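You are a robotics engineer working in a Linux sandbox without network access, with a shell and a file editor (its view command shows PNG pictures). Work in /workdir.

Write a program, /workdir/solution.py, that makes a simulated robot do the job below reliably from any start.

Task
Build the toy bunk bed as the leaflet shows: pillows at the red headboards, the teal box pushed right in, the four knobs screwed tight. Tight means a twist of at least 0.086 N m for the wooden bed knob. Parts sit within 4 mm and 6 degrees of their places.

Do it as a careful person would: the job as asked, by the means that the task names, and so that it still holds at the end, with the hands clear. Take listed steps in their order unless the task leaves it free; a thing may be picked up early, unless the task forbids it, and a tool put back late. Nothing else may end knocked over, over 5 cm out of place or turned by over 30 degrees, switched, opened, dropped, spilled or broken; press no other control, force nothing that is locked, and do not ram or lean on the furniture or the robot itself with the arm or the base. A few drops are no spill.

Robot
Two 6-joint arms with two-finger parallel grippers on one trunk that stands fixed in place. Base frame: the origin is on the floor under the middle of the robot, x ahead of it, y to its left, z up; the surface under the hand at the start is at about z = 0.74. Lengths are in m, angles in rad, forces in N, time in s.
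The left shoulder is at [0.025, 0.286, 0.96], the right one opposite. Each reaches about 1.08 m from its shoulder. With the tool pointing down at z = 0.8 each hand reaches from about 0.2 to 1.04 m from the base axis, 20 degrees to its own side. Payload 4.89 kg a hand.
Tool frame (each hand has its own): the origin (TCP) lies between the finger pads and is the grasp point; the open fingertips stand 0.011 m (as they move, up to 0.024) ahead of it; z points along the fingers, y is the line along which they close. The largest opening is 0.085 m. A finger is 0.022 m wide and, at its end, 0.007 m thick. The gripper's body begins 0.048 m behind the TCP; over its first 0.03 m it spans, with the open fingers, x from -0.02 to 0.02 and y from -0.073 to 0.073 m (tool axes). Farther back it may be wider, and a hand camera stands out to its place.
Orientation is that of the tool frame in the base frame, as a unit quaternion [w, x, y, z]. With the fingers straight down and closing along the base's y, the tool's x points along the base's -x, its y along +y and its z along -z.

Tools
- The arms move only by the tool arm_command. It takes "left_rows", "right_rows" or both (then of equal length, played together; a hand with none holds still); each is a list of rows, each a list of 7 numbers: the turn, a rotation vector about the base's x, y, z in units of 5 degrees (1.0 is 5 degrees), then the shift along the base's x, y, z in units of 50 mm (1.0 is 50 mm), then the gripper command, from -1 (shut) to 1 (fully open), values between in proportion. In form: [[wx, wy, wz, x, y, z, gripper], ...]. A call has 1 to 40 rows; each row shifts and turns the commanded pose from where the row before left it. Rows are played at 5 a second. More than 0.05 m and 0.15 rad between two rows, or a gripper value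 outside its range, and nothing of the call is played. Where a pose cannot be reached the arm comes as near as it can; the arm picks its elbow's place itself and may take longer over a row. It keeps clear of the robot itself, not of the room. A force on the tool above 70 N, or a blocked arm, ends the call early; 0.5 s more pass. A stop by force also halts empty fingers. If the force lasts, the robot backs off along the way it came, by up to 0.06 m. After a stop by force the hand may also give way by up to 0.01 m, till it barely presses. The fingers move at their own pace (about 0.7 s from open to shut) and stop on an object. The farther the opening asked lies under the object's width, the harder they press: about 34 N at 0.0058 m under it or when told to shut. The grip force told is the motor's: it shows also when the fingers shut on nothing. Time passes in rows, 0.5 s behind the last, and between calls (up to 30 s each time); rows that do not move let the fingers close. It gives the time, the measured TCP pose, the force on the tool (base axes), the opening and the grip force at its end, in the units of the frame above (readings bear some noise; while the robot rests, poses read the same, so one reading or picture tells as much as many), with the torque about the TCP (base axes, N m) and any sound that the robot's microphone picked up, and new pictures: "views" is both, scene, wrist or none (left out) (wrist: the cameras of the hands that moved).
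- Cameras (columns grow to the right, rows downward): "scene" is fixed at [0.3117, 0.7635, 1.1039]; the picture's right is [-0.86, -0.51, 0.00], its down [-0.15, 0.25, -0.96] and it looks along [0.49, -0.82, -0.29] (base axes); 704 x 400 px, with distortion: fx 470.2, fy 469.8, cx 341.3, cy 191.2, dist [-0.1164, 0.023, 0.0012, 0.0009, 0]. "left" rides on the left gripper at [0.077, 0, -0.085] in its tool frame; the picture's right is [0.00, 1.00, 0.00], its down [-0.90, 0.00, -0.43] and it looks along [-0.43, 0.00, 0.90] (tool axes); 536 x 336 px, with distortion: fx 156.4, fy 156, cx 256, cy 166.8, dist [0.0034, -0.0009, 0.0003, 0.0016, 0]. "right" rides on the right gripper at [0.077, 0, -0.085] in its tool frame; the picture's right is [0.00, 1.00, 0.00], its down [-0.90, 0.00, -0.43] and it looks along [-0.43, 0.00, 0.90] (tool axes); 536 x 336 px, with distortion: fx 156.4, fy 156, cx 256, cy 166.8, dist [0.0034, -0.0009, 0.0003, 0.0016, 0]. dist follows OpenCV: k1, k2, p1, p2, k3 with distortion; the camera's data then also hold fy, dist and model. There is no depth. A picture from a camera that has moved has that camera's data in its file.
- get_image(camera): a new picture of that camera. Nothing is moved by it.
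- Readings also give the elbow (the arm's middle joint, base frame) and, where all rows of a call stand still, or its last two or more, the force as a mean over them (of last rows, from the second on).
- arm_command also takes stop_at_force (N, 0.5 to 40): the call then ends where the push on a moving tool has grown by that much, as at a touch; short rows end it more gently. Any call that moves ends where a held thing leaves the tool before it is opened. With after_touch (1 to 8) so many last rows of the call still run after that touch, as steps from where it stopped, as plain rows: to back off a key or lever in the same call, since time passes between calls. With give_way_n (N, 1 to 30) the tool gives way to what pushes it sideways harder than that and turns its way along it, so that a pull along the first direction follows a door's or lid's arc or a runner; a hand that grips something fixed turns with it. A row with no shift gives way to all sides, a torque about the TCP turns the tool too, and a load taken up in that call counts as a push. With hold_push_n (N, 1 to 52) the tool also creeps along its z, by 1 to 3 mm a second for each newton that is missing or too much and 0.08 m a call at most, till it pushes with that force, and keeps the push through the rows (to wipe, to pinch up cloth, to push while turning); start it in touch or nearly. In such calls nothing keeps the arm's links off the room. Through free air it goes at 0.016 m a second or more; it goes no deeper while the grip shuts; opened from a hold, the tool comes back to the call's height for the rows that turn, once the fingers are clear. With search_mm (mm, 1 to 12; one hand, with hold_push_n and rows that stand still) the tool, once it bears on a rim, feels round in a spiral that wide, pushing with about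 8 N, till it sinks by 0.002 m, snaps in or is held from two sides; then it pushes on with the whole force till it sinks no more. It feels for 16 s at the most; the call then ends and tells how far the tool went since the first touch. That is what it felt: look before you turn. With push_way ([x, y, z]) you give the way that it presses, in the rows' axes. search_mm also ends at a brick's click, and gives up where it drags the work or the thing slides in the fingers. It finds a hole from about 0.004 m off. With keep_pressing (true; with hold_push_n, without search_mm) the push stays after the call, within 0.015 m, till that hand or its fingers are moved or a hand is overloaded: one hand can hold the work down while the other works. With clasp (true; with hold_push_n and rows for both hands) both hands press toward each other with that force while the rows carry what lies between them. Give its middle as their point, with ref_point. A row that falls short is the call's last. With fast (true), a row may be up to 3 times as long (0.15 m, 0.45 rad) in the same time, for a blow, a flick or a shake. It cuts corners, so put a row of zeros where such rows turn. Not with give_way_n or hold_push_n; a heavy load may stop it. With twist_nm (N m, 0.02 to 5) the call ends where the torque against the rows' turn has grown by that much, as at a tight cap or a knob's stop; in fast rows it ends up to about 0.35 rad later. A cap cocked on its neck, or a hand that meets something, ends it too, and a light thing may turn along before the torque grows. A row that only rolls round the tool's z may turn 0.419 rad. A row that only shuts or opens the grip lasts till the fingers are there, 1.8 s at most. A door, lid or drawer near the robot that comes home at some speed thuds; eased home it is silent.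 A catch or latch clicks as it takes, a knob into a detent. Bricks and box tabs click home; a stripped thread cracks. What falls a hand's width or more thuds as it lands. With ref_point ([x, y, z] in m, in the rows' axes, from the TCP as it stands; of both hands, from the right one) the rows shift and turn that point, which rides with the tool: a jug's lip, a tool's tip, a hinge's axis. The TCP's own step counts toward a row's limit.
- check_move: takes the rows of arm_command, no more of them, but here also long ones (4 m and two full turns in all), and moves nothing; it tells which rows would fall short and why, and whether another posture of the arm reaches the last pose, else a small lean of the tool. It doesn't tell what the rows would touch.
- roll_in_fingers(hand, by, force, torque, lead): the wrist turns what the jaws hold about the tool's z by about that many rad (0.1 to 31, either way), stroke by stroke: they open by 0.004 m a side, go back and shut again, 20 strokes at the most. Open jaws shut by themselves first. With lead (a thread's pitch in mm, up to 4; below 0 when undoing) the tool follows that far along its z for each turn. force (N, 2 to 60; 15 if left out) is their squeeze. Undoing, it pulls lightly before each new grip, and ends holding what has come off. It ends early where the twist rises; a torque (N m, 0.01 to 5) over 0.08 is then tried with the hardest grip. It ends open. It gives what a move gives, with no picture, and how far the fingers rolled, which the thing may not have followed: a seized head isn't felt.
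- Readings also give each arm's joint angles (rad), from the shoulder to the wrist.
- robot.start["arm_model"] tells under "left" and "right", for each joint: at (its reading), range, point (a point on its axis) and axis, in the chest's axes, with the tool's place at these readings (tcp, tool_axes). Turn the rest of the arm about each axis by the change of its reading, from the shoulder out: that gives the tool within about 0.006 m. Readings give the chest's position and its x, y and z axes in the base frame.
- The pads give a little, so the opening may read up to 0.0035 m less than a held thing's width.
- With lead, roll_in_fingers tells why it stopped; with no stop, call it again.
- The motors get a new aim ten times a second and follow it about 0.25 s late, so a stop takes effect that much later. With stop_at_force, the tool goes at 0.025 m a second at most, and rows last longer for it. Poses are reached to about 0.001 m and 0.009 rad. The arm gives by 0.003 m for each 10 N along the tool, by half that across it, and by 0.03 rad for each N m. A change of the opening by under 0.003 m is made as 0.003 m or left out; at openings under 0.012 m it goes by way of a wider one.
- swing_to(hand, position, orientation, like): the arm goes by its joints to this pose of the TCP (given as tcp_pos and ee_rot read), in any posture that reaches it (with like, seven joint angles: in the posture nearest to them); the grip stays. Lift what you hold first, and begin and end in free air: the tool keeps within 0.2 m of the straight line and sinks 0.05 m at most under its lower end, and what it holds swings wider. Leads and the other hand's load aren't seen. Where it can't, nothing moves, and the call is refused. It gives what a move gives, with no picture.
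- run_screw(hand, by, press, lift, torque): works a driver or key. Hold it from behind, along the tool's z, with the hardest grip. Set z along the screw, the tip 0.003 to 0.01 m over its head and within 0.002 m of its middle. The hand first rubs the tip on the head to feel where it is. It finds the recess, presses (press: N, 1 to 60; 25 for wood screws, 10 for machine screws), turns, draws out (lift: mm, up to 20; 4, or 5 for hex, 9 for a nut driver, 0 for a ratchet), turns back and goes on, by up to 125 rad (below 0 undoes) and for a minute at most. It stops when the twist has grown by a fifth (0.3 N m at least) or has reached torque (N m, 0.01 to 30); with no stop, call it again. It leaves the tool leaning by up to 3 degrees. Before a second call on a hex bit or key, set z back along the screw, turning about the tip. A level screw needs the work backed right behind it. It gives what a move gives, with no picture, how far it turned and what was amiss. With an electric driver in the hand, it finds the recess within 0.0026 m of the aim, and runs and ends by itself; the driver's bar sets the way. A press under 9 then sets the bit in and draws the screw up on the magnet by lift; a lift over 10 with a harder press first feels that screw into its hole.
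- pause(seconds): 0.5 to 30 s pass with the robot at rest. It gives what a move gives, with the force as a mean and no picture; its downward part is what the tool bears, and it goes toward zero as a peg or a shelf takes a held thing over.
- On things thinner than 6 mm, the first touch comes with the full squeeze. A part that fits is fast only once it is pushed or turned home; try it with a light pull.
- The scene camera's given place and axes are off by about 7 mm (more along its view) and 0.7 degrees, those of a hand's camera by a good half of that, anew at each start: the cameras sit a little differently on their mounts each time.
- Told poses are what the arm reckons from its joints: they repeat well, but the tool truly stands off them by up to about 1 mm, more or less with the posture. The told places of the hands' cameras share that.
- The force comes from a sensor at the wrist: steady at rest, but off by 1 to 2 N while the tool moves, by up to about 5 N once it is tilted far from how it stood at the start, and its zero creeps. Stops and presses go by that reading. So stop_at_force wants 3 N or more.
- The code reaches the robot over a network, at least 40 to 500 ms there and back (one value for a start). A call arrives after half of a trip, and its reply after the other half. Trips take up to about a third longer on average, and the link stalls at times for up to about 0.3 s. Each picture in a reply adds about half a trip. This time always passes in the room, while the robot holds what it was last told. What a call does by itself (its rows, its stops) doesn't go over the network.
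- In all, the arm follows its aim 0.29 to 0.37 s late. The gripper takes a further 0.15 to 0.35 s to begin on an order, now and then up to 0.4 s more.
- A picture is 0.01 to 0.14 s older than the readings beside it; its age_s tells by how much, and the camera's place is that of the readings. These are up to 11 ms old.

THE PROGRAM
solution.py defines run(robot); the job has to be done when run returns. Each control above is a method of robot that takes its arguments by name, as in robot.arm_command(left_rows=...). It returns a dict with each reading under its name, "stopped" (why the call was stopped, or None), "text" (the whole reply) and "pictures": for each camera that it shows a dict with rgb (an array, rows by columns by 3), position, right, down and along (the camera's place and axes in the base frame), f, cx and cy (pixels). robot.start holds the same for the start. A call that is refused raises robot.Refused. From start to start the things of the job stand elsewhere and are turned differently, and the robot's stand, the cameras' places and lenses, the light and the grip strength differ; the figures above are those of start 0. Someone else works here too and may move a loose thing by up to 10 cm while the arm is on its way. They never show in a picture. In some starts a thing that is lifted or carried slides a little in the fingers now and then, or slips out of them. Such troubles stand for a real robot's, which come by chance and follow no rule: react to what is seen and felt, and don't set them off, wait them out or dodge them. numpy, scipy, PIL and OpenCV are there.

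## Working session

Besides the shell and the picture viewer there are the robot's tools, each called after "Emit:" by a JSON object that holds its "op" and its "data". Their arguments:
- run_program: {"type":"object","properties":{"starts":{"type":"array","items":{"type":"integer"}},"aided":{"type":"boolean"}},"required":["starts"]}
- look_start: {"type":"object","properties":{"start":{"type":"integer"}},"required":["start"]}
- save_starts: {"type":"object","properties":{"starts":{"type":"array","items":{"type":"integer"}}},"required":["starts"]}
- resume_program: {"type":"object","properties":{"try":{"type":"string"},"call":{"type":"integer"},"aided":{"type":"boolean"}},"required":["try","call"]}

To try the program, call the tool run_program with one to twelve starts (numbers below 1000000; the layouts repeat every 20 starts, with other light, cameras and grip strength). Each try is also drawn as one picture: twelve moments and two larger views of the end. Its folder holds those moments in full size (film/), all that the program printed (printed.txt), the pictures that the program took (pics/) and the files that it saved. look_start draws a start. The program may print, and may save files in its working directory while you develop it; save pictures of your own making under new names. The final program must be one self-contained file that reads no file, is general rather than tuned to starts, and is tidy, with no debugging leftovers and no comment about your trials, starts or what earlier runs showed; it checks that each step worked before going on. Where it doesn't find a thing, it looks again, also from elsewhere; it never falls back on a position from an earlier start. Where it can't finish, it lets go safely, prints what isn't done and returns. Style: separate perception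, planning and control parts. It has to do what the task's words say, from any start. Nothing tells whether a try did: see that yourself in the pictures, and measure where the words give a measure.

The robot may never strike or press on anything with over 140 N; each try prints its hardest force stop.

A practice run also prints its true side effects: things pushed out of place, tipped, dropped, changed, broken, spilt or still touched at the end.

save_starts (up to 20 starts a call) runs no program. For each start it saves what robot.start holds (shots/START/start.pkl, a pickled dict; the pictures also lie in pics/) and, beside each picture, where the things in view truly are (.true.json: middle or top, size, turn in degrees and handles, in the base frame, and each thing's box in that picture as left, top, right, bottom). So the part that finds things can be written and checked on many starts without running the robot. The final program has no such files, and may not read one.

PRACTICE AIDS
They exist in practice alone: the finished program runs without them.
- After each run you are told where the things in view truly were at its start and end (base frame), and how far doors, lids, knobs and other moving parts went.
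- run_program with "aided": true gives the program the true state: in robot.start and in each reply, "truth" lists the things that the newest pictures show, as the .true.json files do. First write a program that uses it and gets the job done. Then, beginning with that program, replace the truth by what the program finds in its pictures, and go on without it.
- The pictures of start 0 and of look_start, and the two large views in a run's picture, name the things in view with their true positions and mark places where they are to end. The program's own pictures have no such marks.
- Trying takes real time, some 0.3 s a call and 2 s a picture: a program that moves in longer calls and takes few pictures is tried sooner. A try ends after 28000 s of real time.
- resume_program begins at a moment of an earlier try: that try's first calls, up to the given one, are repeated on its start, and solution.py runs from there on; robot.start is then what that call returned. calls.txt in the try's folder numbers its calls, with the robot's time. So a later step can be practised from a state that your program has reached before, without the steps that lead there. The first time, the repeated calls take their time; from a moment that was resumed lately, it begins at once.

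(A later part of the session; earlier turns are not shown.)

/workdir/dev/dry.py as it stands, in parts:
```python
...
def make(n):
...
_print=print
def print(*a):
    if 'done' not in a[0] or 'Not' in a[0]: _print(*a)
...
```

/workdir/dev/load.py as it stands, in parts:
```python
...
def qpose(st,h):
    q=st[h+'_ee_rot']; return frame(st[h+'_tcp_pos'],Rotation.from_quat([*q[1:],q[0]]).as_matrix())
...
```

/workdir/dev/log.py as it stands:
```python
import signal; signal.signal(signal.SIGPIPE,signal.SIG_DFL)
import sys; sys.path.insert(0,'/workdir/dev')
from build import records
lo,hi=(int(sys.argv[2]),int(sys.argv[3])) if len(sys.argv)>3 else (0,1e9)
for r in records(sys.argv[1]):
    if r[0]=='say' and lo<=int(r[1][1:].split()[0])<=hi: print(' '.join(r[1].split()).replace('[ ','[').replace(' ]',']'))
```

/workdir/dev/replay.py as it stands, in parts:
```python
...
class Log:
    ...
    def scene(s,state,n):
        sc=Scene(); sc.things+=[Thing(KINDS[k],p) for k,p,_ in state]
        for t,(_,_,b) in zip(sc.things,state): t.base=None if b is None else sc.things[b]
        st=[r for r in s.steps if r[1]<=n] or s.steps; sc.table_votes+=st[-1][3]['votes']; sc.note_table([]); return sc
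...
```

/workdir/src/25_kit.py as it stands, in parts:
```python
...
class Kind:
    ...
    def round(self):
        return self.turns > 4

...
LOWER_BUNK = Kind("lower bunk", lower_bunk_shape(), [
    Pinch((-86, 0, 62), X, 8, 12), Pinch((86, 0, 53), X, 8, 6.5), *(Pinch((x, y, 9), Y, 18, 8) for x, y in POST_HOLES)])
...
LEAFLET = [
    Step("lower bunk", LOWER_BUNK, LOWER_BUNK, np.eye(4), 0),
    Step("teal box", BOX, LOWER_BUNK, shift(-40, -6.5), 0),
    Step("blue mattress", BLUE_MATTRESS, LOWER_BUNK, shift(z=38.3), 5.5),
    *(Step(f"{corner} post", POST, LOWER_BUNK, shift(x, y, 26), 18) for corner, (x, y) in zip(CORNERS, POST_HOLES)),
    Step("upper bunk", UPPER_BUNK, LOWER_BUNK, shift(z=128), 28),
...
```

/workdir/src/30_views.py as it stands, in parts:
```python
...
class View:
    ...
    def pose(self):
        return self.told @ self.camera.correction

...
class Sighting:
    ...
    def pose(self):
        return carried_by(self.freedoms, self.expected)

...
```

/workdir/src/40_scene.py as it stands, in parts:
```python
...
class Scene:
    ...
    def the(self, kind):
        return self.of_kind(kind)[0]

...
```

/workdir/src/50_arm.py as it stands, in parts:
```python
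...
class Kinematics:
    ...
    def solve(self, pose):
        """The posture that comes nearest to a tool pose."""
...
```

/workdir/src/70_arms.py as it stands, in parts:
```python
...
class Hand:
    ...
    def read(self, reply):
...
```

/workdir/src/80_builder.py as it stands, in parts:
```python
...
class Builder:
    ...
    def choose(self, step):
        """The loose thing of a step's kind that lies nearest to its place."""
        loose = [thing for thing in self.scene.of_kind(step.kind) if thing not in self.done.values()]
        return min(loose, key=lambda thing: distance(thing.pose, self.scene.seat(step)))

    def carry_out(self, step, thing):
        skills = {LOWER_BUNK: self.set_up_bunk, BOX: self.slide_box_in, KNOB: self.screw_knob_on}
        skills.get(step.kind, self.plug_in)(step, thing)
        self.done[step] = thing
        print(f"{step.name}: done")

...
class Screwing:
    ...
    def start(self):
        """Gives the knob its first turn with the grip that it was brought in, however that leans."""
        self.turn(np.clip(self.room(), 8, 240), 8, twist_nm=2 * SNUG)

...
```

```bash
cd /workdir && cat src/40_scene.py src/45_finder.py
```

```text
# ======================================================================================
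# Perception: the things on the table
# ======================================================================================

CELL = 0.004
MAP_ORIGIN, MAP_SIZE = np.array([0.1, -0.7]), np.array([270, 370])     # columns run along x, rows along y
SEEN, SURE = 0.36, 0.58     # the likeness from which a thing counts as seen, and as seen beyond doubt

# How far a fit may shift (mm) and turn (degrees) a thing.
FLAT = (8, 8, 0.2), (0.1, 0.1, 8)
TRACKED = (4, 4, 0.6), (1.5, 1.5, 5)
TUMBLED = (8, 8, 6), (10, 10, 10)


def cells(points):
    return (np.asarray(points)[..., :2] - MAP_ORIGIN) / CELL


def read_map(chart, points):
    index = np.clip(np.round(cells(points)), 0, MAP_SIZE - 1).astype(int)
    return chart[index[..., 1], index[..., 0]]


def blank_map():
    return np.zeros(MAP_SIZE[::-1], np.float32)


def disc(radius):
    return cv2.getStructuringElement(cv2.MORPH_ELLIPSE, (2 * round(radius / CELL) + 1,) * 2)


def lay_flat(view, image, height):
    """A picture laid on the map of the level plane at a height."""
    to_camera = inverse(view.pose)
    plane = np.column_stack([to_camera[:3, :2] * CELL, transform(to_camera, (*MAP_ORIGIN, height))])
    lens = np.array([[view.focal[0], 0, view.centre[0]], [0, view.focal[1], view.centre[1]], [0, 0, 1]])
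    flat = cv2.warpPerspective(image, lens @ plane, MAP_SIZE, flags=cv2.INTER_LINEAR | cv2.WARP_INVERSE_MAP)
    ahead = plane[2, 0] * np.arange(MAP_SIZE[0]) > -plane[2, 2] - plane[2, 1] * np.arange(MAP_SIZE[1])[:, None]
    return flat * ahead


class Thing:
    def __init__(self, kind, pose):
        self.kind, self.shape, self.pose = kind, kind.shape, pose
        self.base = None        # the part of the bed that it is fitted to
        self.carried = False

    @property
    def middle(self):
        return transform(self.pose, self.shape.middle)


class Evidence:
    """Level slices through the room that tell where views show paint which no known thing accounts for."""

    def __init__(self, views, things):
        self.views, self.slices = views, {}
        self.covers, self.fresh = [], []
        bodies = [(transform(thing.pose, solid.points), solid.paint) for thing in things for solid in thing.shape.solids]
        for view in views:
            cover, explained = np.zeros(view.rgb.shape[:2], np.float32), np.zeros(view.paints.shape, np.uint8)
            for points, paint in sorted(bodies, key=lambda body: body[0][:, 2].max()):
                view.fill(cover, points, points[:, 2].max())
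                view.fill(explained[paint], points, 1)
            for shape, pose in view.blockers:
                for solid in shape.solids:
                    view.fill(cover, transform(pose, solid.points), np.inf)
            self.covers.append(cover)
            self.fresh.append(view.paints * (1 - np.float32(0.8) * explained))

    def slice(self, paint, height):
        height = round(height / 0.006) * 0.006
        if (paint, height) not in self.slices:
            total, count = blank_map(), blank_map() + 0.3
            for view, cover, fresh in zip(self.views, self.covers, self.fresh):
                open_to_view = (cover < height + 0.006).astype(np.float32)
                total += lay_flat(view, fresh[paint] * open_to_view, height)
                count += lay_flat(view, open_to_view, height)
            self.slices[paint, height] = (total / count) ** 2
        return self.slices[paint, height]

    def guesses(self, pattern, yaws, level, region, count):
        """The likeliest (score, pose) pairs for a template that rests at a height, in a region of the map."""
        points, paints, weights = pattern
        reach = int(norm(points[:, :2], axis=1).max() / CELL) + 2
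        left, top, width, height = cv2.boundingRect(region)
        layers = [np.pad(self.slice(paint, level + z), reach)[top:, left:][:height + 2 * reach, :width + 2 * reach]
                  * np.float32(weight) for paint, z, weight in zip(paints, points[:, 2], weights)]
        scores = np.zeros((len(yaws), height, width), np.float32)
        for score, yaw in zip(scores, yaws):
            offsets = np.round(transform(turn(Z, yaw), points)[:, :2] / CELL).astype(int) + reach
            for layer, (column, row) in zip(layers, offsets):
                score += layer[row:row + height, column:column + width]
        scores *= region[top:top + height, left:left + width]
        found, apart = [], max(reach // 2, 4)
        for _ in range(count):
            index, row, column = best = np.unravel_index(scores.argmax(), scores.shape)
            place = frame((*(MAP_ORIGIN + CELL * np.array([left + column, top + row])), level))
            found.append((scores[best], place @ turn(Z, yaws[index])))
            alike = np.abs(wrap(yaws - yaws[index])) < 85
            scores[alike, max(row - apart, 0):row + apart + 1, max(column - apart, 0):column + apart + 1] = 0
        return found

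    def scores(self, pattern, places):
        """How well a template fits at each of an array of poses."""
        points, paints, weights = pattern
        spots = points @ places[:, :3, :3].transpose(0, 2, 1) + places[:, None, :3, 3]
        total, count = 0.0, 0.3
        for view, cover, fresh in zip(self.views, self.covers, self.fresh):
            if view.shows(places[0, :3, 3], 10):
                column, row = np.moveaxis(np.clip(np.round(view.project(spots)), 0, view.size - 1).astype(int), 2, 0)
                open_to_view = cover[row, column] < spots[..., 2] + 0.006
                total, count = total + fresh[paints, row, column] * open_to_view, count + open_to_view
        return ((total / count) ** 2 * (spots[..., 2] > TABLE_HEIGHT - 0.004)) @ weights

    def leaning(self, pattern, place):
        """The pose near a level one, tipped and lifted at will, in which a template fits best."""
        random, best = np.random.default_rng(0), place[None]
        for spread in (1, 0.8, 0.6, 0.4, 0.3, 0.2, 0.1):
            places = best[random.integers(len(best), size=250)]
            turns = Rotation.from_rotvec(spread * random.normal(0, (22, 22, 10), (len(places), 3)), degrees=True)
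            places[:, :3, :3] = turns.as_matrix() @ places[:, :3, :3]
            places[:, :3, 3] += spread * random.normal(0, (0.009, 0.009, 0.016), (len(places), 3))
            places = np.concatenate([best, places])
            best = places[np.argsort(-self.scores(pattern, places))[:6]]
        return best[0]


def template(shape, rest):
    """Weighted points that should show a paint and not the table, and points around them that should not."""
    points, normals, paints = shape.skin
    points, normals = transform(rest, points), normals @ rest[:3, :3].T
    showing = (normals[:, 2] > -0.1) & (points[:, 2] > 0.002)
    kinds, areas = np.unique(paints[showing], return_counts=True)
    rows = []
    for paint, share in zip(kinds, np.sqrt(areas) / np.sqrt(areas).sum()):
        own, hull = showing & (paints == paint), ConvexHull(points[paints == paint]).equations
        outward = ((points + 0.007 * normals) @ hull[:, :3].T + hull[:, 3]).max(1) > 0.004
        rim = np.flatnonzero(own & outward & (normals[:, 2] < 0.6))[:int(8 + 32 * share)]
        inside = np.concatenate([rim, np.flatnonzero(own)[-int(6 + 20 * share):]])
        rows += [(points[k] - 0.003 * normals[k], paint, share / len(inside)) for k in inside]
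        rows += [(points[k] - 0.003 * normals[k], TABLE, -share / len(inside)) for k in inside]
        rows += [(points[k] + 0.007 * normals[k], paint, -0.8 * share / len(rim)) for k in rim]
    return [np.array(column) for column in zip(*rows)]


class Scene:
    """What is known about the things on the table."""

    def __init__(self):
        self.things = []
        self.table_votes = blank_map()
        self.table = np.ones_like(self.table_votes, np.uint8)
        self.unknown = blank_map()      # how far a place lies inside what may be in the way: the leaflet, furniture
        self.surroundings = blank_map() + TABLE_HEIGHT      # how high that may stand

    def of_kind(self, kind):
        return [thing for thing in self.things if thing.kind is kind]

    def the(self, kind):
        return self.of_kind(kind)[0]

    def bodies(self, *but):
        return [(thing.shape, thing.pose) for thing in self.things if thing not in but]

    def group(self, thing):
        """A thing and all that is fitted to it."""
        return [thing] + [member for rider in self.things if rider.base is thing for member in self.group(rider)]

    def move(self, thing, pose):
        motion = pose @ inverse(thing.pose)
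        for member in self.group(thing):
            member.pose = rigid(motion @ member.pose)

    def heights(self, *but):
        """A map of the height of the things that stand on the table."""
        chart = blank_map() + TABLE_HEIGHT
        solids = [transform(thing.pose, solid.points) for thing in self.things for solid in thing.shape.solids
                  if thing not in but and not thing.carried]
        for points in sorted(solids, key=lambda corners: corners[:, 2].max()):
            fill_hull(chart, cells(points), points[:, 2].max())
        return chart

    def note_table(self, views):
        """Notes where the table is. What else stands on it may rise steeply, and what stands beside it sheer."""
        for view in views:
            bare = (lay_flat(view, view.paints[TABLE], TABLE_HEIGHT) > 0.6).astype(np.uint8)
            self.table_votes += cv2.morphologyEx(bare, cv2.MORPH_OPEN, disc(0.004))
        self.table_votes += 2 * (self.heights() > TABLE_HEIGHT + MM)
        table = cv2.morphologyEx((self.table_votes >= 2).astype(np.uint8), cv2.MORPH_CLOSE, disc(0.016))
        self.table = cv2.morphologyEx(table, cv2.MORPH_OPEN, disc(0.024))
        before_table = (self.table.cumsum(1) == 0) & (self.table.sum(1, keepdims=True) * CELL > 0.2)
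        self.unknown = CELL * cv2.distanceTransform(1 - (self.table | before_table), cv2.DIST_L2, 5)
        beside = blank_map() + 1
        fill_hull(beside, np.argwhere(self.unknown.T == 0), 0)
        self.surroundings = TABLE_HEIGHT + np.minimum(2.5 * self.unknown + 0.19 * beside, 0.24)

    def upheld(self, thing, pose):
        """A fitted pose, lifted out of what it has sunk into by a little."""
        corners = transform(pose, thing.shape.corners)
        sunk = read_map(cv2.erode(self.heights(*self.group(thing)), disc(CELL)), corners) - corners[:, 2]
        return raised(pose, sunk[sunk < 4 * MM].max(initial=0))

    def seat(self, step):
        return self.the(step.base).pose @ step.seat
# ======================================================================================
# Perception: finding things and following them
# ======================================================================================

@dataclass(order=True)
class Match:
    likeness: float
    pose: np.ndarray = field(compare=False)


class Finder:
    """Brings the scene into line with what views show."""

    def __init__(self, scene):
        self.scene = scene
        self.calibrated = self.stock_known = False

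    def guesses(self, kind, views, count=1, near=None, toppled=False, but=()):
        """Pairs of a level and a leaning pose in which the views may show a thing of a kind."""
        evidence = Evidence(views, [thing for thing in self.scene.things if thing not in but])
        heights = np.round((self.scene.heights(*but) - TABLE_HEIGHT) / MM)
        wanted = cv2.dilate(self.scene.table, disc(0.02))
        if near is not None:
            wanted &= cv2.circle(0 * wanted, cells(near).astype(int), round(0.15 / CELL), 1, -1)
        step = np.clip(0.4 / kind.shape.radius, 2, 30)
        if toppled:
            ways = [(rest, np.arange(0, 360, step)) for rest in kind.rests[0 if kind.peg else 1:]]
        elif kind.peg:
            yaws = yaw_of(self.scene.the(RACK).pose) + np.arange(0, 360 / kind.turns, 90)
            ways = [(raised(kind.rests[0], -kind.peg * MM), yaws)]
        else:
            ways = [(kind.rests[0], np.arange(0, 360 / kind.turns, step))]
        levels = [level for level, area in zip(*np.unique(heights[wanted > 0], return_counts=True))
                  if area * CELL ** 2 > 0.002 and ((toppled or level >= kind.peg) if kind.pinches else level == 0)]
        guesses = []
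        for rest, yaws in ways:
            pattern = template(kind.shape, rest)
            for level in levels:
                region = cv2.dilate((heights == level).astype(np.uint8), disc(0.008)) & wanted
                found = evidence.guesses(pattern, yaws, TABLE_HEIGHT + level * MM, region, count + 2)
                guesses += [(score, place, rest, pattern) for score, place in found]
        guesses = sorted(guesses, key=lambda guess: -guess[0])[:2 * count + (8 if toppled else 2)]
        may_lean = self.stock_known and (toppled or kind.turns == 1)
        return [(place @ rest, evidence.leaning(pattern, place) @ rest if may_lean else None)
                for score, place, rest, pattern in guesses if score > max(0.02, 0.4 * guesses[0][0])]

    def match(self, shape, pose, views, leeway, but=(), anchor=None):
        """Fits a guessed pose to the nearest views, with that leeway about its middle or in an anchor's frame."""
        middle, others = transform(pose, shape.middle), self.scene.bodies(*but)
        views = sorted((view for view in views if view.shows(middle)), key=lambda v: norm(v.pose[:3, 3] - middle))[:4]
        freedoms = [(Freedom(*leeway), frame(middle) if anchor is None else anchor)]
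        fit([Sighting(shape, pose, view, others, freedoms) for view in views], (5, 4, 3, 2), (2, 1.5))
        pose = carried_by(freedoms, pose)
        return Match(likeness(shape, pose, views, others), pose)

    def matches(self, kind, views, count=1, near=None, toppled=False, but=()):
        """Fitted guesses that don't lie inside known things, the best first."""
        found = []
        for level, leaning in self.guesses(kind, views, count, near, toppled, but):
            found.append(self.match(kind.shape, level, views, FLAT, but))
            if leaning is not None:
                found.append(self.match(kind.shape, leaning, views, TUMBLED, but))
                found[-1].likeness -= 0.04
        found = [match for match in found if not self.occupied(kind.shape, match.pose, but)]
        if found and kind.turns == 1:
            found.append(self.match(kind.shape, max(found).pose @ turn(Z, 180), views, FLAT, but))
            leaning = self.match(kind.shape, max(found).pose, views, TUMBLED, but)
            if tilt_of(leaning.pose) > 2 and leaning.likeness > max(found).likeness + 0.04 and self.calibrated:
                found.append(leaning)
        return (match for match in sorted(found, reverse=True) if not self.occupied(kind.shape, match.pose, but))

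    def occupied(self, shape, pose, but=()):
        points = transform(pose, (shape.skin[0] - 1.5 * MM * shape.skin[1])[:200])
        points = points[points[:, 2] > shape.bottom(pose) + 4 * MM]
        return any((body.gap(transform(inverse(place), points)) < 0).mean() > 0.2
                   for body, place in self.scene.bodies(*but))

    def discover(self, kind, views, count=1, least=SEEN):
        """Looks for things of a kind till that many are known, and tells whether they are."""
        missing = count - len(self.scene.of_kind(kind))
        for match in islice(self.matches(kind, views, missing), missing) if missing else ():
            if match.likeness > least:
                self.scene.things.append(Thing(kind, match.pose))
        return len(self.scene.of_kind(kind)) == count

    def take_stock(self, views):
        """Finds the whole kit anew and learns how the cameras sit; gives the names of what is missing."""
        self.scene.things.clear()
        missing = [kind.name for kind in (LOWER_BUNK, RACK) if not self.discover(kind, views, least=0.05)]
        if not missing:
            self.calibrate(views, (10, 8, 6, 4), (4, 3, 2))
            self.scene.things.clear()
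            missing = [kind.name for kind in (RACK, PLAIN_BOARD) if not self.discover(kind, views, least=SEEN / 2)]
        if not missing:
            missing = [kind.name for kind, count in KIT.items() if not self.discover(kind, views, count)]
            self.calibrate(views, (3, 2, 1.5, 1.5))
        self.stock_known = not missing
        return missing

    def calibrate(self, views, *rounds):
        """Fits how the cameras sit on the hands, together with the poses of all things."""
        mounts = {view.camera: Freedom((4, 4, 8), 0.6) for view in views}
        freedoms = {thing: Freedom(*FLAT) for thing in self.scene.things}
        fit([Sighting(thing.shape, thing.pose, view, self.scene.bodies(thing),
                      [(freedom, frame(thing.middle)), (mounts[view.camera], view.pose)])
             for thing, freedom in freedoms.items() for view in views], *rounds)
        for thing, freedom in freedoms.items():
            thing.pose = freedom.about(frame(thing.middle)) @ thing.pose
        for camera, mount in mounts.items():
            camera.correction = camera.correction @ inverse(mount.motion)
        self.calibrated = True

    def best_match(self, thing, views, anywhere=False):
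        """Where the views show a known thing: where it was, or else nearby or anywhere, upright or toppled."""
        group, kind = self.scene.group(thing), thing.kind
        if len(group) > 1:
            solids = [solid.at(inverse(thing.pose) @ part.pose) for part in group for solid in part.shape.solids]
            kind = Kind(kind.name, Shape(solids), kind.pinches)
        standing = thing.kind in (LOWER_BUNK, RACK, PLAIN_BOARD) and tilt_of(thing.pose) < 1
        best = self.match(kind.shape, thing.pose, views, FLAT if standing else TRACKED, group)
        to_beat = best.likeness + 0.05
        for toppled in (False, True)[:1 if len(group) > 1 else 2]:
            if best.likeness < SURE or anywhere:
                for match in self.matches(kind, views, 1, None if anywhere else thing.middle, toppled, group):
                    merit = match.likeness - 0.04 * (kind.misfit(match.pose, thing.pose)[1] > 100)
                    if merit > to_beat:
                        best, to_beat = match, merit
                to_beat += 0.03
        return best

    def locate(self, thing, views):
        """Notes where a known thing is now, and tells whether the views show it."""
        best = self.best_match(thing, views)
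        if best.likeness > SEEN:
            self.scene.move(thing, self.scene.upheld(thing, best.pose))
        return best.likeness > SEEN

    def strayed(self, thing, views):
        """Whether the views plainly show a fitted part away from its place; if so, that is noted."""
        there = self.likeness(thing, views)
        if there > SEEN:
            return False
        best = self.best_match(thing, views)
        away = best.likeness > max(SEEN, there) + 0.15 and thing.kind.misfit(best.pose, thing.pose)[0] > 4
        if away:
            self.scene.move(thing, best.pose)
        return away

    def likeness(self, thing, views, change=np.eye(4)):
        return likeness(thing.shape, thing.pose @ change, views, self.scene.bodies(thing))

    def align(self, thing, views, leeway, anchor):
        """Fits a part, which may move so far in the anchor's frame, together with the bed. The first view rules."""
        bed = self.scene.the(LOWER_BUNK)
        chains = {thing: [(Freedom(*leeway), anchor)]}
        if thing is not bed:
            whole = Freedom((4, 4, 0.1), (0.05, 0.05, 3)), frame(bed.middle)
            chains[bed] = [whole]
            for part in self.scene.of_kind(UPPER_BUNK):
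                if part.base and part is not thing:
                    chains[part] = [(Freedom((0.7, 0.7, 0.2), (0.1, 0.1, 0.4)), frame(part.middle)), whole]
        sightings = []
        for view in views:
            arm_error = Freedom(0.02, 0.01) if view is views[0] else Freedom(0.8, 0.1)
            sightings += [Sighting(part.shape, part.pose, view, self.scene.bodies(part), chain + [(arm_error, view.pose)])
                          for part, chain in chains.items()]
        fit(sightings)
        poses = {part: carried_by(chain, part.pose) for part, chain in chains.items()}
        for part in sorted(poses, key=lambda member: member is not bed):
            self.scene.move(part, poses[part])

    def follow_load(self, thing, views, grip):
        """Fits how a part sits in the fingers, whose pads meet it at the grip frame, and tells whether it shows."""
        sags = abs(transform(inverse(grip), thing.middle)[1]) > 0.03
        leeway = (3, 0.3, 3), 5 if thing.kind.round else (3 if sags else 0.4, 4, 0.4)
        believed = thing.pose
        self.align(thing, views, leeway, grip)
        best = Match(self.likeness(thing, views) + 0.05, thing.pose)
        if best.likeness < SURE:
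            tips = (0, -14, 14) if thing.kind.round else (0,)
            for across, out, swing, tip in product((0, -6, 6), (0, 8), (0, -8, 8, -18, 18, -30, 30), tips):
                pose = grip @ shift(across, 0, out) @ turn(Y, swing) @ turn(X, tip) @ inverse(grip) @ believed
                best = max(best, self.match(thing.shape, pose, views, leeway, [thing], grip))
            thing.pose = best.pose
            self.align(thing, views, leeway, grip)
        return self.likeness(thing, views) > SEEN / 2

    def follow_drawer(self, thing, views, step):
        """Fits how far a part stands out of its place along its runners, and tells whether it shows."""
        seat, leeway = self.scene.seat(step), ((0.7, 5, 0.1), (0.1, 0.1, 1.5))
        thing.pose = max(self.match(thing.shape, seat @ shift(y=-out), views, leeway, [thing], seat)
                         for out in range(0, 60, 6)).pose
        self.align(thing, views, leeway, thing.pose)
        return self.likeness(thing, views) > SEEN / 2
```

```bash
cd /workdir && cat src/25_kit.py src/50_arm.py dev/build.py dev/hooks.py dev/dry.py dev/dry2.py
```

```text
# ======================================================================================
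# The kit and its leaflet
# ======================================================================================

@dataclass
class Pinch:
    """A place where the fingers can take a part, in millimetres."""
    point: tuple
    axis: np.ndarray        # the fingers close along it
    width: float
    bite: float             # how far the fingertips reach past the point


@dataclass(eq=False)
class Kind:
    name: str
    shape: Shape
    pinches: list           # the best comes first
    turns: int = 1          # it looks the same so many times in a turn about its z
    peg: float = 0.0        # how many millimetres of its foot stand in a hole

    @property
    def round(self):
        return self.turns > 4

    @cached_property
    def symmetries(self):
        return [turn(Z, 360 * k / self.turns) for k in range(self.turns)]

    @cached_property
    def rests(self):
        """The ways in which it can rest on a level surface, upright first."""
        sides = {1: (X, Y, -X, -Y), 2: (X, Y)}.get(self.turns, (X,))
        return [self.shape.settled(down) for down in (-Z, *sides, Z)]

    def turned_like(self, pose, other):
        """The pose that looks the same as this one and is turned most like the other."""
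        if self.round:
            return pose @ turn(Z, yaw_of(inverse(pose) @ other))
        return min((pose @ symmetry for symmetry in self.symmetries), key=lambda same: degrees_between(same, other))

    def misfit(self, pose, place):
        """By how many millimetres and degrees a pose is off a place."""
        offset = transform(pose, self.shape.middle) - transform(place, self.shape.middle)
        return np.array([norm(offset) / MM, degrees_between(self.turned_like(pose, place), place)])


def rail_kind(name, half_span):
    ends = span(half_span - 16)
    pinches = [Pinch((x, 0, 40.5), Y, 8, 7.5) for x in (0, *ends)] + [Pinch((x, 0, 33.3), Z, 25.5, 6) for x in ends]
    if half_span < 35:
        pinches.append(Pinch((0, 0, 39), X, 2 * half_span + 8, 6))
    return Kind(name, rail_shape(half_span), pinches, turns=2, peg=RAIL_PEG)


def mattress_kind(name, paint):
    pinches = [Pinch((x, 0, 12), Y, 59, 3) for x in (0, 58, -58)]
    pinches += [Pinch((x, y, 7.75), Z, 15.5, 8) for x, y in ((0, -18), (0, 18), (58, 0))]
    return Kind(name, mattress_shape(paint), pinches)


LOWER_BUNK = Kind("lower bunk", lower_bunk_shape(), [
    Pinch((-86, 0, 62), X, 8, 12), Pinch((86, 0, 53), X, 8, 6.5), *(Pinch((x, y, 9), Y, 18, 8) for x, y in POST_HOLES)])
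UPPER_BUNK = Kind("upper bunk", upper_bunk_shape(), [
    *(Pinch((x, 0, 26.5), X, 8, 6.5) for x in (-86, 86)), *(Pinch((0, y, 8.65), Z, 17.5, 7) for y in (-37, 37))])
BOX = Kind("teal box", box_shape(), [Pinch((0, y, 11), X, 56, 6) for y in (-20, 0, 20)])
BLUE_MATTRESS, YELLOW_MATTRESS = mattress_kind("blue mattress", BLUE), mattress_kind("yellow mattress", YELLOW)
POST = Kind("post", post_shape(), [Pinch((0, 0, z), axis, 16, 10) for z in (92, 70) for axis in (X, Y)],
            turns=4, peg=POST_TENON)
KNOB = Kind("knob", knob_shape(), [Pinch((0, 0, KNOB_BALL), turn(Z, a)[:3, 1], 22, 8.5) for a in range(0, 180, 30)],
            turns=12)
LONG_RAIL, SHORT_RAIL = rail_kind("long rail", 56), rail_kind("short rail", 30)
LADDER = Kind("ladder", ladder_shape(), [Pinch((0, 0, 154), Y, 6.5, 6), Pinch((0, 0, 152), X, 48, 6),
                                         Pinch((0, 0, 115), X, 48, 6)], turns=2, peg=LADDER_FOOT)
RACK = Kind("drilled board", Shape([block(115, 145, (0, 23), BOARD)]), [], turns=2)
PLAIN_BOARD = Kind("plain board", Shape([block(109.5, 145, (0, 9), BOARD)]), [], turns=2)


@dataclass(eq=False)
class Step:
    """One part's place in the bed."""
    name: str
    kind: Kind
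    base: Kind              # the part that takes it
    seat: np.ndarray        # its pose in that part's frame
    depth: float            # how many millimetres it goes in


CORNERS = ["back head", "back foot", "front head", "front foot"]
LEAFLET = [
    Step("lower bunk", LOWER_BUNK, LOWER_BUNK, np.eye(4), 0),
    Step("teal box", BOX, LOWER_BUNK, shift(-40, -6.5), 0),
    Step("blue mattress", BLUE_MATTRESS, LOWER_BUNK, shift(z=38.3), 5.5),
    *(Step(f"{corner} post", POST, LOWER_BUNK, shift(x, y, 26), 18) for corner, (x, y) in zip(CORNERS, POST_HOLES)),
    Step("upper bunk", UPPER_BUNK, LOWER_BUNK, shift(z=128), 28),
    *(Step(f"{corner} knob", KNOB, UPPER_BUNK, shift(x, y, 17.5), 10.5) for corner, (x, y) in zip(CORNERS, POST_HOLES)),
    Step("yellow mattress", YELLOW_MATTRESS, UPPER_BUNK, shift(z=12.3), 5.5),
    Step("long rail", LONG_RAIL, UPPER_BUNK, shift(0, 37, 6.7), 11),
    Step("short rail", SHORT_RAIL, UPPER_BUNK, shift(-30, -37, 6.7), 11),
    Step("ladder", LADDER, LOWER_BUNK, shift(46, -51, 4), 16),
]
KIT = Counter(sorted((step.kind for step in LEAFLET), key=lambda kind: -kind.shape.radius))
# ======================================================================================
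# Planning: the arms' reach
# ======================================================================================

FINGERS_DOWN = turn(Y, 180)
ROLL_LIMIT = 172


def hand_pose(position, heading=0.0, pitch=0.0):
    """A tool pose whose camera looks along a heading; pitch tips the fingers that way from straight down."""
    return frame(position) @ turn(Z, heading) @ turn(Y, -pitch) @ FINGERS_DOWN


@dataclass
class Posture:
    angles: np.ndarray      # swing of the shoulder, pitch and lean of the wrist, roll of the tool (degrees)
    elbow: float            # bend of the elbow (degrees)
    chain: np.ndarray       # shoulder, elbow, three wrist points and the hand's root
    easy: bool              # whether the arm can take it with room to spare

    @staticmethod
    def orientation(angles):
        swing, pitch, lean, roll = angles
        return turn(Z, swing) @ turn(Y, pitch) @ turn(X, lean) @ turn(Z, roll) @ FINGERS_DOWN

    def spine(self):
        """Points along the forearm and the wrist."""
        return np.vstack([np.linspace(a, b, 6) for a, b in zip(self.chain[1:], self.chain[2:])])


class Kinematics:
    """One arm's inverse kinematics, elbow up and wrist down."""

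    def __init__(self, start, side):
        chest = frame(start["chest position"], np.array(start["chest axes"]).T)
        model = start["arm_model"][side]
        base, _, _, elbow, wrist, knuckle, flange = transform(chest, model["point"])
        lateral = chest[:3, :3] @ model["axis"][1]
        tool_z = chest[:3, :3] @ np.array(model["tool_axes"])[2]
        centre = flange + tool_z * (tool_z @ (knuckle - flange))
        self.base = base
        self.upper_arm, self.forearm = norm(elbow - base), norm(wrist - elbow)
        self.offset, self.wrist = lateral @ (knuckle - base), norm(centre - knuckle)
        self.hand = norm(transform(chest, model["tcp"]) - centre)

    def solve(self, pose):
        """The posture that comes nearest to a tool pose."""
        centre = pose[:3, 3] - self.hand * pose[:3, 2]
        across = centre - self.base
        swing = np.degrees(np.arctan2(across[1], across[0]) - np.arcsin(self.offset / max(norm(across[:2]), 0.22)))
        wrist_turn = (turn(Z, -swing) @ pose @ FINGERS_DOWN)[:3, :3]
        pitch, lean, roll = np.degrees([np.arctan2(wrist_turn[0, 2], wrist_turn[2, 2]),
                                        np.arcsin(np.clip(-wrist_turn[1, 2], -1, 1)),
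                                        np.arctan2(wrist_turn[1, 0], wrist_turn[1, 1])])
        outward, lateral = turn(Z, swing)[:3, :2].T
        knuckle = centre - self.wrist * (turn(Z, swing) @ turn(Y, pitch))[:3, 0]
        wrist = knuckle - self.offset * lateral
        out, up = outward @ (wrist - self.base), wrist[2] - self.base[2]
        a, b = self.upper_arm, self.forearm
        bend = np.arccos(np.clip((out * out + up * up - a * a - b * b) / (2 * a * b), -1, 1))
        shoulder = np.arctan2(out, up) - np.arctan2(b * np.sin(bend), a + b * np.cos(bend))
        fold = np.degrees(shoulder + bend) - pitch
        easy = (norm(across[:2]) > 0.22 and 18 < np.degrees(bend) < 152 and 25 < fold < 203
                and abs(lean) < 72 and abs(roll) < ROLL_LIMIT)
        elbow = self.base + a * (np.sin(shoulder) * outward + np.cos(shoulder) * Z)
        chain = np.array([self.base, elbow, wrist, knuckle, centre, centre + 0.06 * pose[:3, 2]])
        return Posture(np.array([swing, pitch, lean, roll]), float(np.degrees(bend)), chain, easy)

    def reaches(self, pose):
        return self.solve(pose).easy

    def roll(self, pose):
        return self.solve(pose).angles[3]

    def limb(self, pose):
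        """Points along the forearm, the wrist and the hand, and at its camera."""
        return np.vstack([self.solve(pose).spine(), transform(pose, [(0, 0, 0), (0, 0, -0.08), (0.05, 0, -0.09)])])

    def path(self, start, goal, stride=0.04, stride_degrees=7.0):
        """Poses along a straight line, turning the way the wrist can."""
        first, last = self.solve(start), self.solve(goal)
        by_joints = norm(last.angles - first.angles) > 20
        sweep = np.abs(last.angles - first.angles).sum() if by_joints else degrees_between(start, goal)
        count = int(max(1, np.ceil(distance(start, goal) / stride), np.ceil(sweep / stride_degrees)))
        poses = []
        for share in np.arange(1, count + 1) / count:
            if by_joints:
                rotation = Posture.orientation(first.angles + share * (last.angles - first.angles))
            else:
                rotation = spin(share * rotvec_between(start, goal)) @ start
            poses.append(frame(start[:3, 3] + share * (goal[:3, 3] - start[:3, 3]), rotation[:3, :3]))
        return poses
"""build.py final | dev [extra.py] | resume RUN STEPNAME[#k] [extra.py]"""
import sys,glob,pickle,base64,zlib
def records(run):
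    f=open(glob.glob(f'/workdir/runs/{run}')[0]+'/log.pkl','rb')
    while True:
        try: yield pickle.load(f)
        except Exception: return
if __name__=='__main__':
    text='\n\n\n'.join(open(f).read().strip('\n') for f in sorted(glob.glob('/workdir/src/*.py')))+'\n'
    mode=sys.argv[1]
    if mode!='final': text+=open('/workdir/dev/hooks.py').read()
    if mode=='resume':
        name,_,k=sys.argv[3].partition('#')
        r=[r for r in records(sys.argv[2]) if r[0]=='step' and r[2]==name][int(k or 0)]; r[3]['n']=r[1]
        text+=f'import base64,zlib\nRESUME=pickle.loads(zlib.decompress(base64.b64decode({base64.b64encode(zlib.compress(pickle.dumps(r[3])))!r})))\n'
        print('resume at call',r[1])
    if sys.argv[-1].endswith('.py') and len(sys.argv)>2: text+=open(sys.argv[-1]).read()
    open('/workdir/solution.py','w').write(text); compile(text,'s','exec')


# ---- dev hooks ----
import pickle, time, traceback
np.set_printoptions(precision=1, suppress=True, linewidth=200)
TRUE_NAMES = {"lower bunk": "lower toy", "upper bunk": "upper toy", "blue mattress": "blue", "yellow mattress": "yellow", "post": "bed post",
              "long rail": "long", "short rail": "short", "ladder": "ladder", "teal box": "bed box", "knob": "bed knob", "plain board": "plain", "drilled board": "drilled"}
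class Spy:
    def __init__(s, robot):
        s.r, s.Refused, s.n, s.clock, s.truth, s.log = robot, robot.Refused, 0, 0, {}, open("log.pkl", "wb")
        s.start = robot.start
    def note(s, *a): pickle.dump(a, s.log); s.log.flush()
    def say(s, *a): s.note("say", " ".join(map(str, (f"[{s.n} {s.clock:.0f}s]",) + a)))
    def get_image(s, camera):
        r = s.r.get_image(camera=camera); s.n += 1; p = r["pictures"][camera]; p["n"] = s.n; s.truth[s.n] = r.get("truth") or []
        s.note("pic", s.n, camera, {k: v for k, v in p.items() if k != "rgb"}, r.get("truth")); return r
    def arm_command(s, **k):
        s.n += 1; r = s.r.arm_command(**k); s.clock = r["clock"]; s.last = {a: b for a, b in r.items() if a != "pictures"}
        s.note("call", s.n, k, s.last)
        ex = [l for l in r["text"].split("\n") if not l.startswith(("left_", "right_", "chest", "clock", "left joints", "right joints", "stops so far"))]
        h = [x for x in ("left", "right") if x + "_rows" in k][-1]; o = {a: b for a, b in k.items() if "rows" not in a}
        s.say("   >", h[0], len(k[h + "_rows"]), *o.values(), np.array(r[h + "_tcp_pos"]) * 1000, "F", np.array(r[h + "_force"]), "T", r[h + "_wrist_torque"][2], "o", round(r[h + "_opening"] * 1000, 1),
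              " | ".join(ex).replace("the force on the tool changed by as much as was asked", "FORCE").split("; the commanded")[0][:200])
        return r
_view_init = View.__init__
def _vi(s, picture, *a): _view_init(s, picture, *a); s.n = picture["n"]
View.__init__ = _vi
def spy_on(b, spy):
    def state(): return [(t.kind.name, t.pose, t.base and b.scene.things.index(t.base)) for t in b.scene.things]
    def error(t, views):
        c = [x for v in views for x in spy.truth.get(v.n, []) if TRUE_NAMES[t.kind.name] in x["name"]]
        if not c: return ""
        x = min(c, key=lambda x: norm(x["centre"] - t.middle)); m = 360 / t.kind.turns
        return f"err {(t.middle - x['centre']) * 1000} yaw {(yaw_of(t.pose) - x.get('yaw', 0) + m / 2) % m - m / 2:.1f} truetilt {x.get('tilt')}"
    depth = [0]
    def watch(name):
        f = getattr(b.finder, name)
        def g(t, views, *a, **k):
            p0, t0 = t.pose, time.process_time(); depth[0] += 1
            try: r = f(t, views, *a, **k)
            finally: depth[0] -= 1
            if depth[0] == 0:
                spy.note("fit", spy.n, name, b.scene.things.index(t), [v.n for v in views], state(), p0, [h.camera.correction for h in b.arms.hands], [(h.opening, h.pose) for h in b.arms.hands])
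                if name == "best_match":
                    x = Thing(t.kind, r.pose); spy.say("suspect", t.kind.name, f"like {r.likeness:.2f} tilt {tilt_of(r.pose):.0f}", x.middle * 1000, error(x, views), f"{time.process_time() - t0:.1f}s"); return r
                spy.say(name, t.kind.name, r, f"like {b.finder.likeness(t, views[:4]):.2f} moved", t.kind.misfit(t.pose, p0), f"tilt {tilt_of(t.pose):.1f}", error(t, views), f"{time.process_time() - t0:.1f}s")
            return r
        setattr(b.finder, name, g)
    for n in ("locate", "follow_load", "align", "follow_drawer", "strayed", "best_match"): watch(n)
    pick, carry, confirm = b.pick, b.carry_out, b.confirm
    def _pick(t, plan):
        spy.say("PICK", t.kind.name, plan.hand.side, "at", plan.hand.kinematics.solve(t.pose @ plan.grasp.tool).angles, "to", plan.hand.kinematics.solve(plan.goal @ plan.grasp.tool).angles, "tool", plan.grasp.tool[:3, 3] * 1000, "open", plan.opening)
        return pick(t, plan)
    def _carry(step, t):
        spy.say("STEP", step.name)
        spy.note("step", spy.n, step.name, dict(things=state(), votes=b.scene.table_votes.astype(np.uint8), cams=[(h.camera.correction, h.camera.table_colour, h.asked_opening, h.home) for h in b.arms.hands],
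                 done=[(s.name, b.scene.things.index(x)) for s, x in b.done.items()], start={**{k: v for k, v in spy.start.items() if k not in ("pictures", "truth")}, **getattr(spy, "last", {})}))
        try: return carry(step, t)
        except Trouble as e: spy.say("TROUBLE", e); raise
    b.pick, b.carry_out = _pick, _carry
RESUME = None
_run, _binit = run, Builder.__init__
def _bi(b, spy):
    _binit(b, spy); spy_on(b, spy)
    if RESUME:
        kinds = {k.name: k for k in [*KIT, RACK, PLAIN_BOARD]}
        b.scene.things += [Thing(kinds[n], p) for n, p, _ in RESUME["things"]]
        for t, (_, _, base) in zip(b.scene.things, RESUME["things"]): t.base = None if base is None else b.scene.things[base]
        b.scene.table_votes += RESUME["votes"]; b.scene.note_table([]); b.finder.calibrated = b.finder.stock_known = True
        for h, c in zip(b.arms.hands, RESUME["cams"]): h.camera.correction, h.camera.table_colour, h.asked_opening, h.home = c
        b.done = {next(s for s in LEAFLET if s.name == n): b.scene.things[i] for n, i in RESUME["done"]}
        b.take_stock = lambda: None
    EXTRA(b, spy)
def EXTRA(b, spy): pass
Builder.__init__ = _bi
def run(robot):
    spy = Spy(robot); t0 = time.time()
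    if RESUME: spy.start, spy.n = RESUME["start"], RESUME["n"]
    _run(spy)
    print(f"sim {spy.clock:.0f} s, cpu {time.process_time():.0f} s, calls {spy.n}")
exec(open('/workdir/dev/load.py').read())
np.set_printoptions(precision=0)
class Fake:
    class Refused(Exception): pass
    def __init__(s):
        s.start=pickle.load(open('/workdir/shots/0/start.pkl','rb')); s.st=dict(s.start); s.rows=0
    def arm_command(s,**k):
        for i,h in enumerate(('left','right')):
            P=qpose(s.st,h); hand=s.b.arms.hands[i]
            for r in k.get(h+'_rows',[]):
                w,d=np.radians(np.array(r[:3])*5),np.array(r[3:6])*0.05
                assert norm(d)<=0.05 and (norm(w)<=0.15 or (norm(w)<0.419 and abs(unit(w)@P[:3,2])>0.999)),(r,norm(d),norm(w))
                P=frame(P[:3,3]+d,(spin(w)@P)[:3,:3]); o=(r[6]+1)*0.0425; s.rows+=1
                if not hand.kinematics.reaches(P): s.bad+=1
                s.st[h+'_opening']=o if o>0 else s.width/1000
            x,y,z,w=Rotation.from_matrix(P[:3,:3]).as_quat(); s.st[h+'_ee_rot']=[w,x,y,z]; s.st[h+'_tcp_pos']=P[:3,3]
            s.st[h+'_grasp_force']=30*(hand.asked_opening==0)
            if 'twist_nm' in k and h+'_rows' in k: s.strokes+=1
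            s.st[h+'_wrist_torque']=[0,0,0.2 if s.strokes>3 and hand.asked_opening==0 and len(k.get(h+'_rows',[]))>1 else 0]
        L=[hd.kinematics.limb(qpose(s.st,hd.side)) for hd in s.b.arms.hands]; s.gap=min(s.gap,norm(L[0][:,None]-L[1],axis=2).min())
        s.st['stopped']=None; return s.st
def make(n):
    r=Fake(); b=r.b=Builder(r); th,b.scene.table_votes,b.scene.unknown=pickle.load(open(f'/workdir/dev/scene{n}.pkl','rb'))
    kinds={k.name:k for k in [*KIT,RACK,PLAIN_BOARD]}; b.scene.things+=[Thing(kinds[k],p) for k,p in th]
    b.scene.note_table([])
    b.take_stock=lambda:None; b.arms.look=lambda *a:[]
    for f in('locate','follow_load','align','follow_drawer'): setattr(b.finder,f,lambda *a,**k:True)
    b.finder.likeness=lambda *a:1; r.bad=r.strokes=0; r.gap=1; r.width=0
    pick,carry=b.pick,b.carry_out
    def _pick(t,plan):
        r.width=plan.grasp.width; r.strokes=0; A=lambda P:plan.hand.kinematics.solve(P@plan.grasp.tool).angles[1:].round().astype(int).tolist()
        r.txt+=f' {plan.hand.side[0]}{A(t.pose)}>{A(plan.goal)} t{(plan.grasp.tool[:3,3]*1000).round().astype(int).tolist()} +{plan.opening-plan.grasp.width:.0f}'.replace(', ',','); return pick(t,plan)
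    def _carry(step,t):
        r.txt=''; r.bad=0; r.gap=1; t0=time.time()
        try: carry(step,t)
        finally: _print(n,step.name,r.txt,f'bad {r.bad}'*bool(r.bad),f'gap {r.gap:.2f}'*bool(r.gap<0.17),f'{time.time()-t0:.0f}s'*(time.time()-t0>3))
    b.pick,b.carry_out=_pick,_carry
    return b
_print=print
def print(*a):
    if 'done' not in a[0] or 'Not' in a[0]: _print(*a)
if __name__=='__main__':
  for n in sys.argv[1:]:
    b=make(n); b.build(); _print(n,'site',b.scene.the(LOWER_BUNK).pose[:2,3]*1000,'rows',b.arms.robot.rows)
"""planner test with toppled parts: dry2.py scene seed"""
exec(open('/workdir/dev/dry.py').read().split("if __name__")[0])
only=os.environ.get('ONLY','')
for n in sys.argv[1:]:
    rng=np.random.default_rng(int(n)+int(os.environ.get('SEED',0))); b=make(n); carry=b.carry_out
    for step in LEAFLET:
        t=b.choose(step); k=t.kind
        if k is LOWER_BUNK: t.pose=b.planner.building_site(); b.done[step]=t; continue
        if k is not UPPER_BUNK and only in step.name:
            H=b.scene.heights(t)
            for _ in range(500):
                p=t.middle+rng.random()*(b.scene.seat(step)[:3,3]-t.middle)+rng.normal(0,0.04,3); z=read_map(H,p)
                P=frame((*p[:2],z))@turn(Z,rng.uniform(0,360))@k.rests[{POST:1,KNOB:1}.get(k,2 if k.peg else -1)]
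                if np.ptp(read_map(H,transform(P,k.shape.skin[0])))<0.001 and read_map(b.scene.table,transform(P,k.shape.corners)).all(): break
            t.pose=P
            try: carry(step,t)
            except Trouble as e: _print('   FAIL',e,(t.middle*1000),'bed',b.scene.the(LOWER_BUNK).middle*1000)
            for h in b.arms.hands:
                if h.load: h.unload()
        t.pose=b.scene.seat(step); t.base=b.scene.the(step.base); b.done[step]=t
```

```bash
cd /workdir && export OMP_NUM_THREADS=1 && cat > dev/d3.py <<'EOF'
exec(open('/workdir/dev/dry.py').read().split("if __name__")[0])
import traceback
b=make(sys.argv[1]); r=b.arms.robot; ac=r.arm_command
def a(**k):
    n=r.bad; out=ac(**k)
    if r.bad>n: _print(r.bad-n,[f'{f.name}' for f in traceback.extract_stack()[3:-1]],[ (h,(np.array(out[h+'_tcp_pos'])*1000)) for h in('left','right') if h+'_rows' in k], [ (h.kinematics.solve(qpose(out,h.side)).angles,h.kinematics.solve(qpose(out,h.side)).elbow) for h in b.arms.hands if h.side+'_rows' in k])
    return out
r.arm_command=a
for s in LEAFLET[:2]: b.carry_out(s,b.choose(s))
_print(b.scene.the(LOWER_BUNK).pose[:2,3]*1000)
EOF
timeout 200 python3 dev/d3.py 29; (timeout 400 python3 dev/dry2.py 20 21 22 23 2>&1 | grep -E "FAIL|Error|Trace" )
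```

```text
29 lower bunk  l[0,0,-67]>[0,0,17] t[-86,0,74] +14   
4 ['slide_box_in', 'push_box_home', 'travel', 'follow', 'play'] [('left', array([283., 130., 814.]))] [(array([-42., -19.,  16.,  39.]), 152.9518703472112)]
1 ['slide_box_in', 'push_box_home', 'grip', 'play'] [('left', array([283., 130., 814.]))] [(array([-42., -19.,  16.,  39.]), 152.9518703472112)]
5 ['slide_box_in', 'push_box_home', 'feel', 'play'] [('left', array([286., 130., 799.]))] [(array([-42., -19.,  16.,  39.]), 153.13942350364874)]
9 ['slide_box_in', 'push_box_home', 'feel', 'play'] [('left', array([286., 130., 769.]))] [(array([-42., -19.,  16.,  39.]), 153.38225459521067)]
4 ['slide_box_in', 'push_box_home', 'feel', 'play'] [('left', array([341., 130., 769.]))] [(array([-35., -21.,  14.,  33.]), 149.14822845703048)]
29 teal box  l[-12,9,36]>[-12,9,35] t[0,-24,26] +14 bad 23  
[410.  90.]
```

```bash
cd /workdir && export OMP_NUM_THREADS=1 && python3 -c "
import pickle,numpy as np
s=pickle.load(open('shots/0/start.pkl','rb')); print(np.degrees(s['arm_model']['left']['range']).round())"; python3 dev/log.py 019_start29 | grep -n -A40 "STEP teal" | grep -E "follow_drawer|short|reach" | head; python3 dev/build.py dev; (timeout 500 python3 dev/dry2.py 24 25 26 27 28 29 2>&1 | grep -E "FAIL|Error|Trace" )
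```

```text
[[-170.  170.]
 [ -95.  112.]
 [   0.    0.]
 [   2.  164.]
 [ -66.  273.]
 [-170.  170.]
 [-175.  175.]]
   FAIL the long rail could not be taken [710.  50. 744.] bed [452.  30. 779.]
   FAIL the knob could not be taken [680. -30. 750.] bed [482.   0. 779.]
   FAIL the long rail could not be taken [650.   0. 744.] bed [482.   0. 779.]
```

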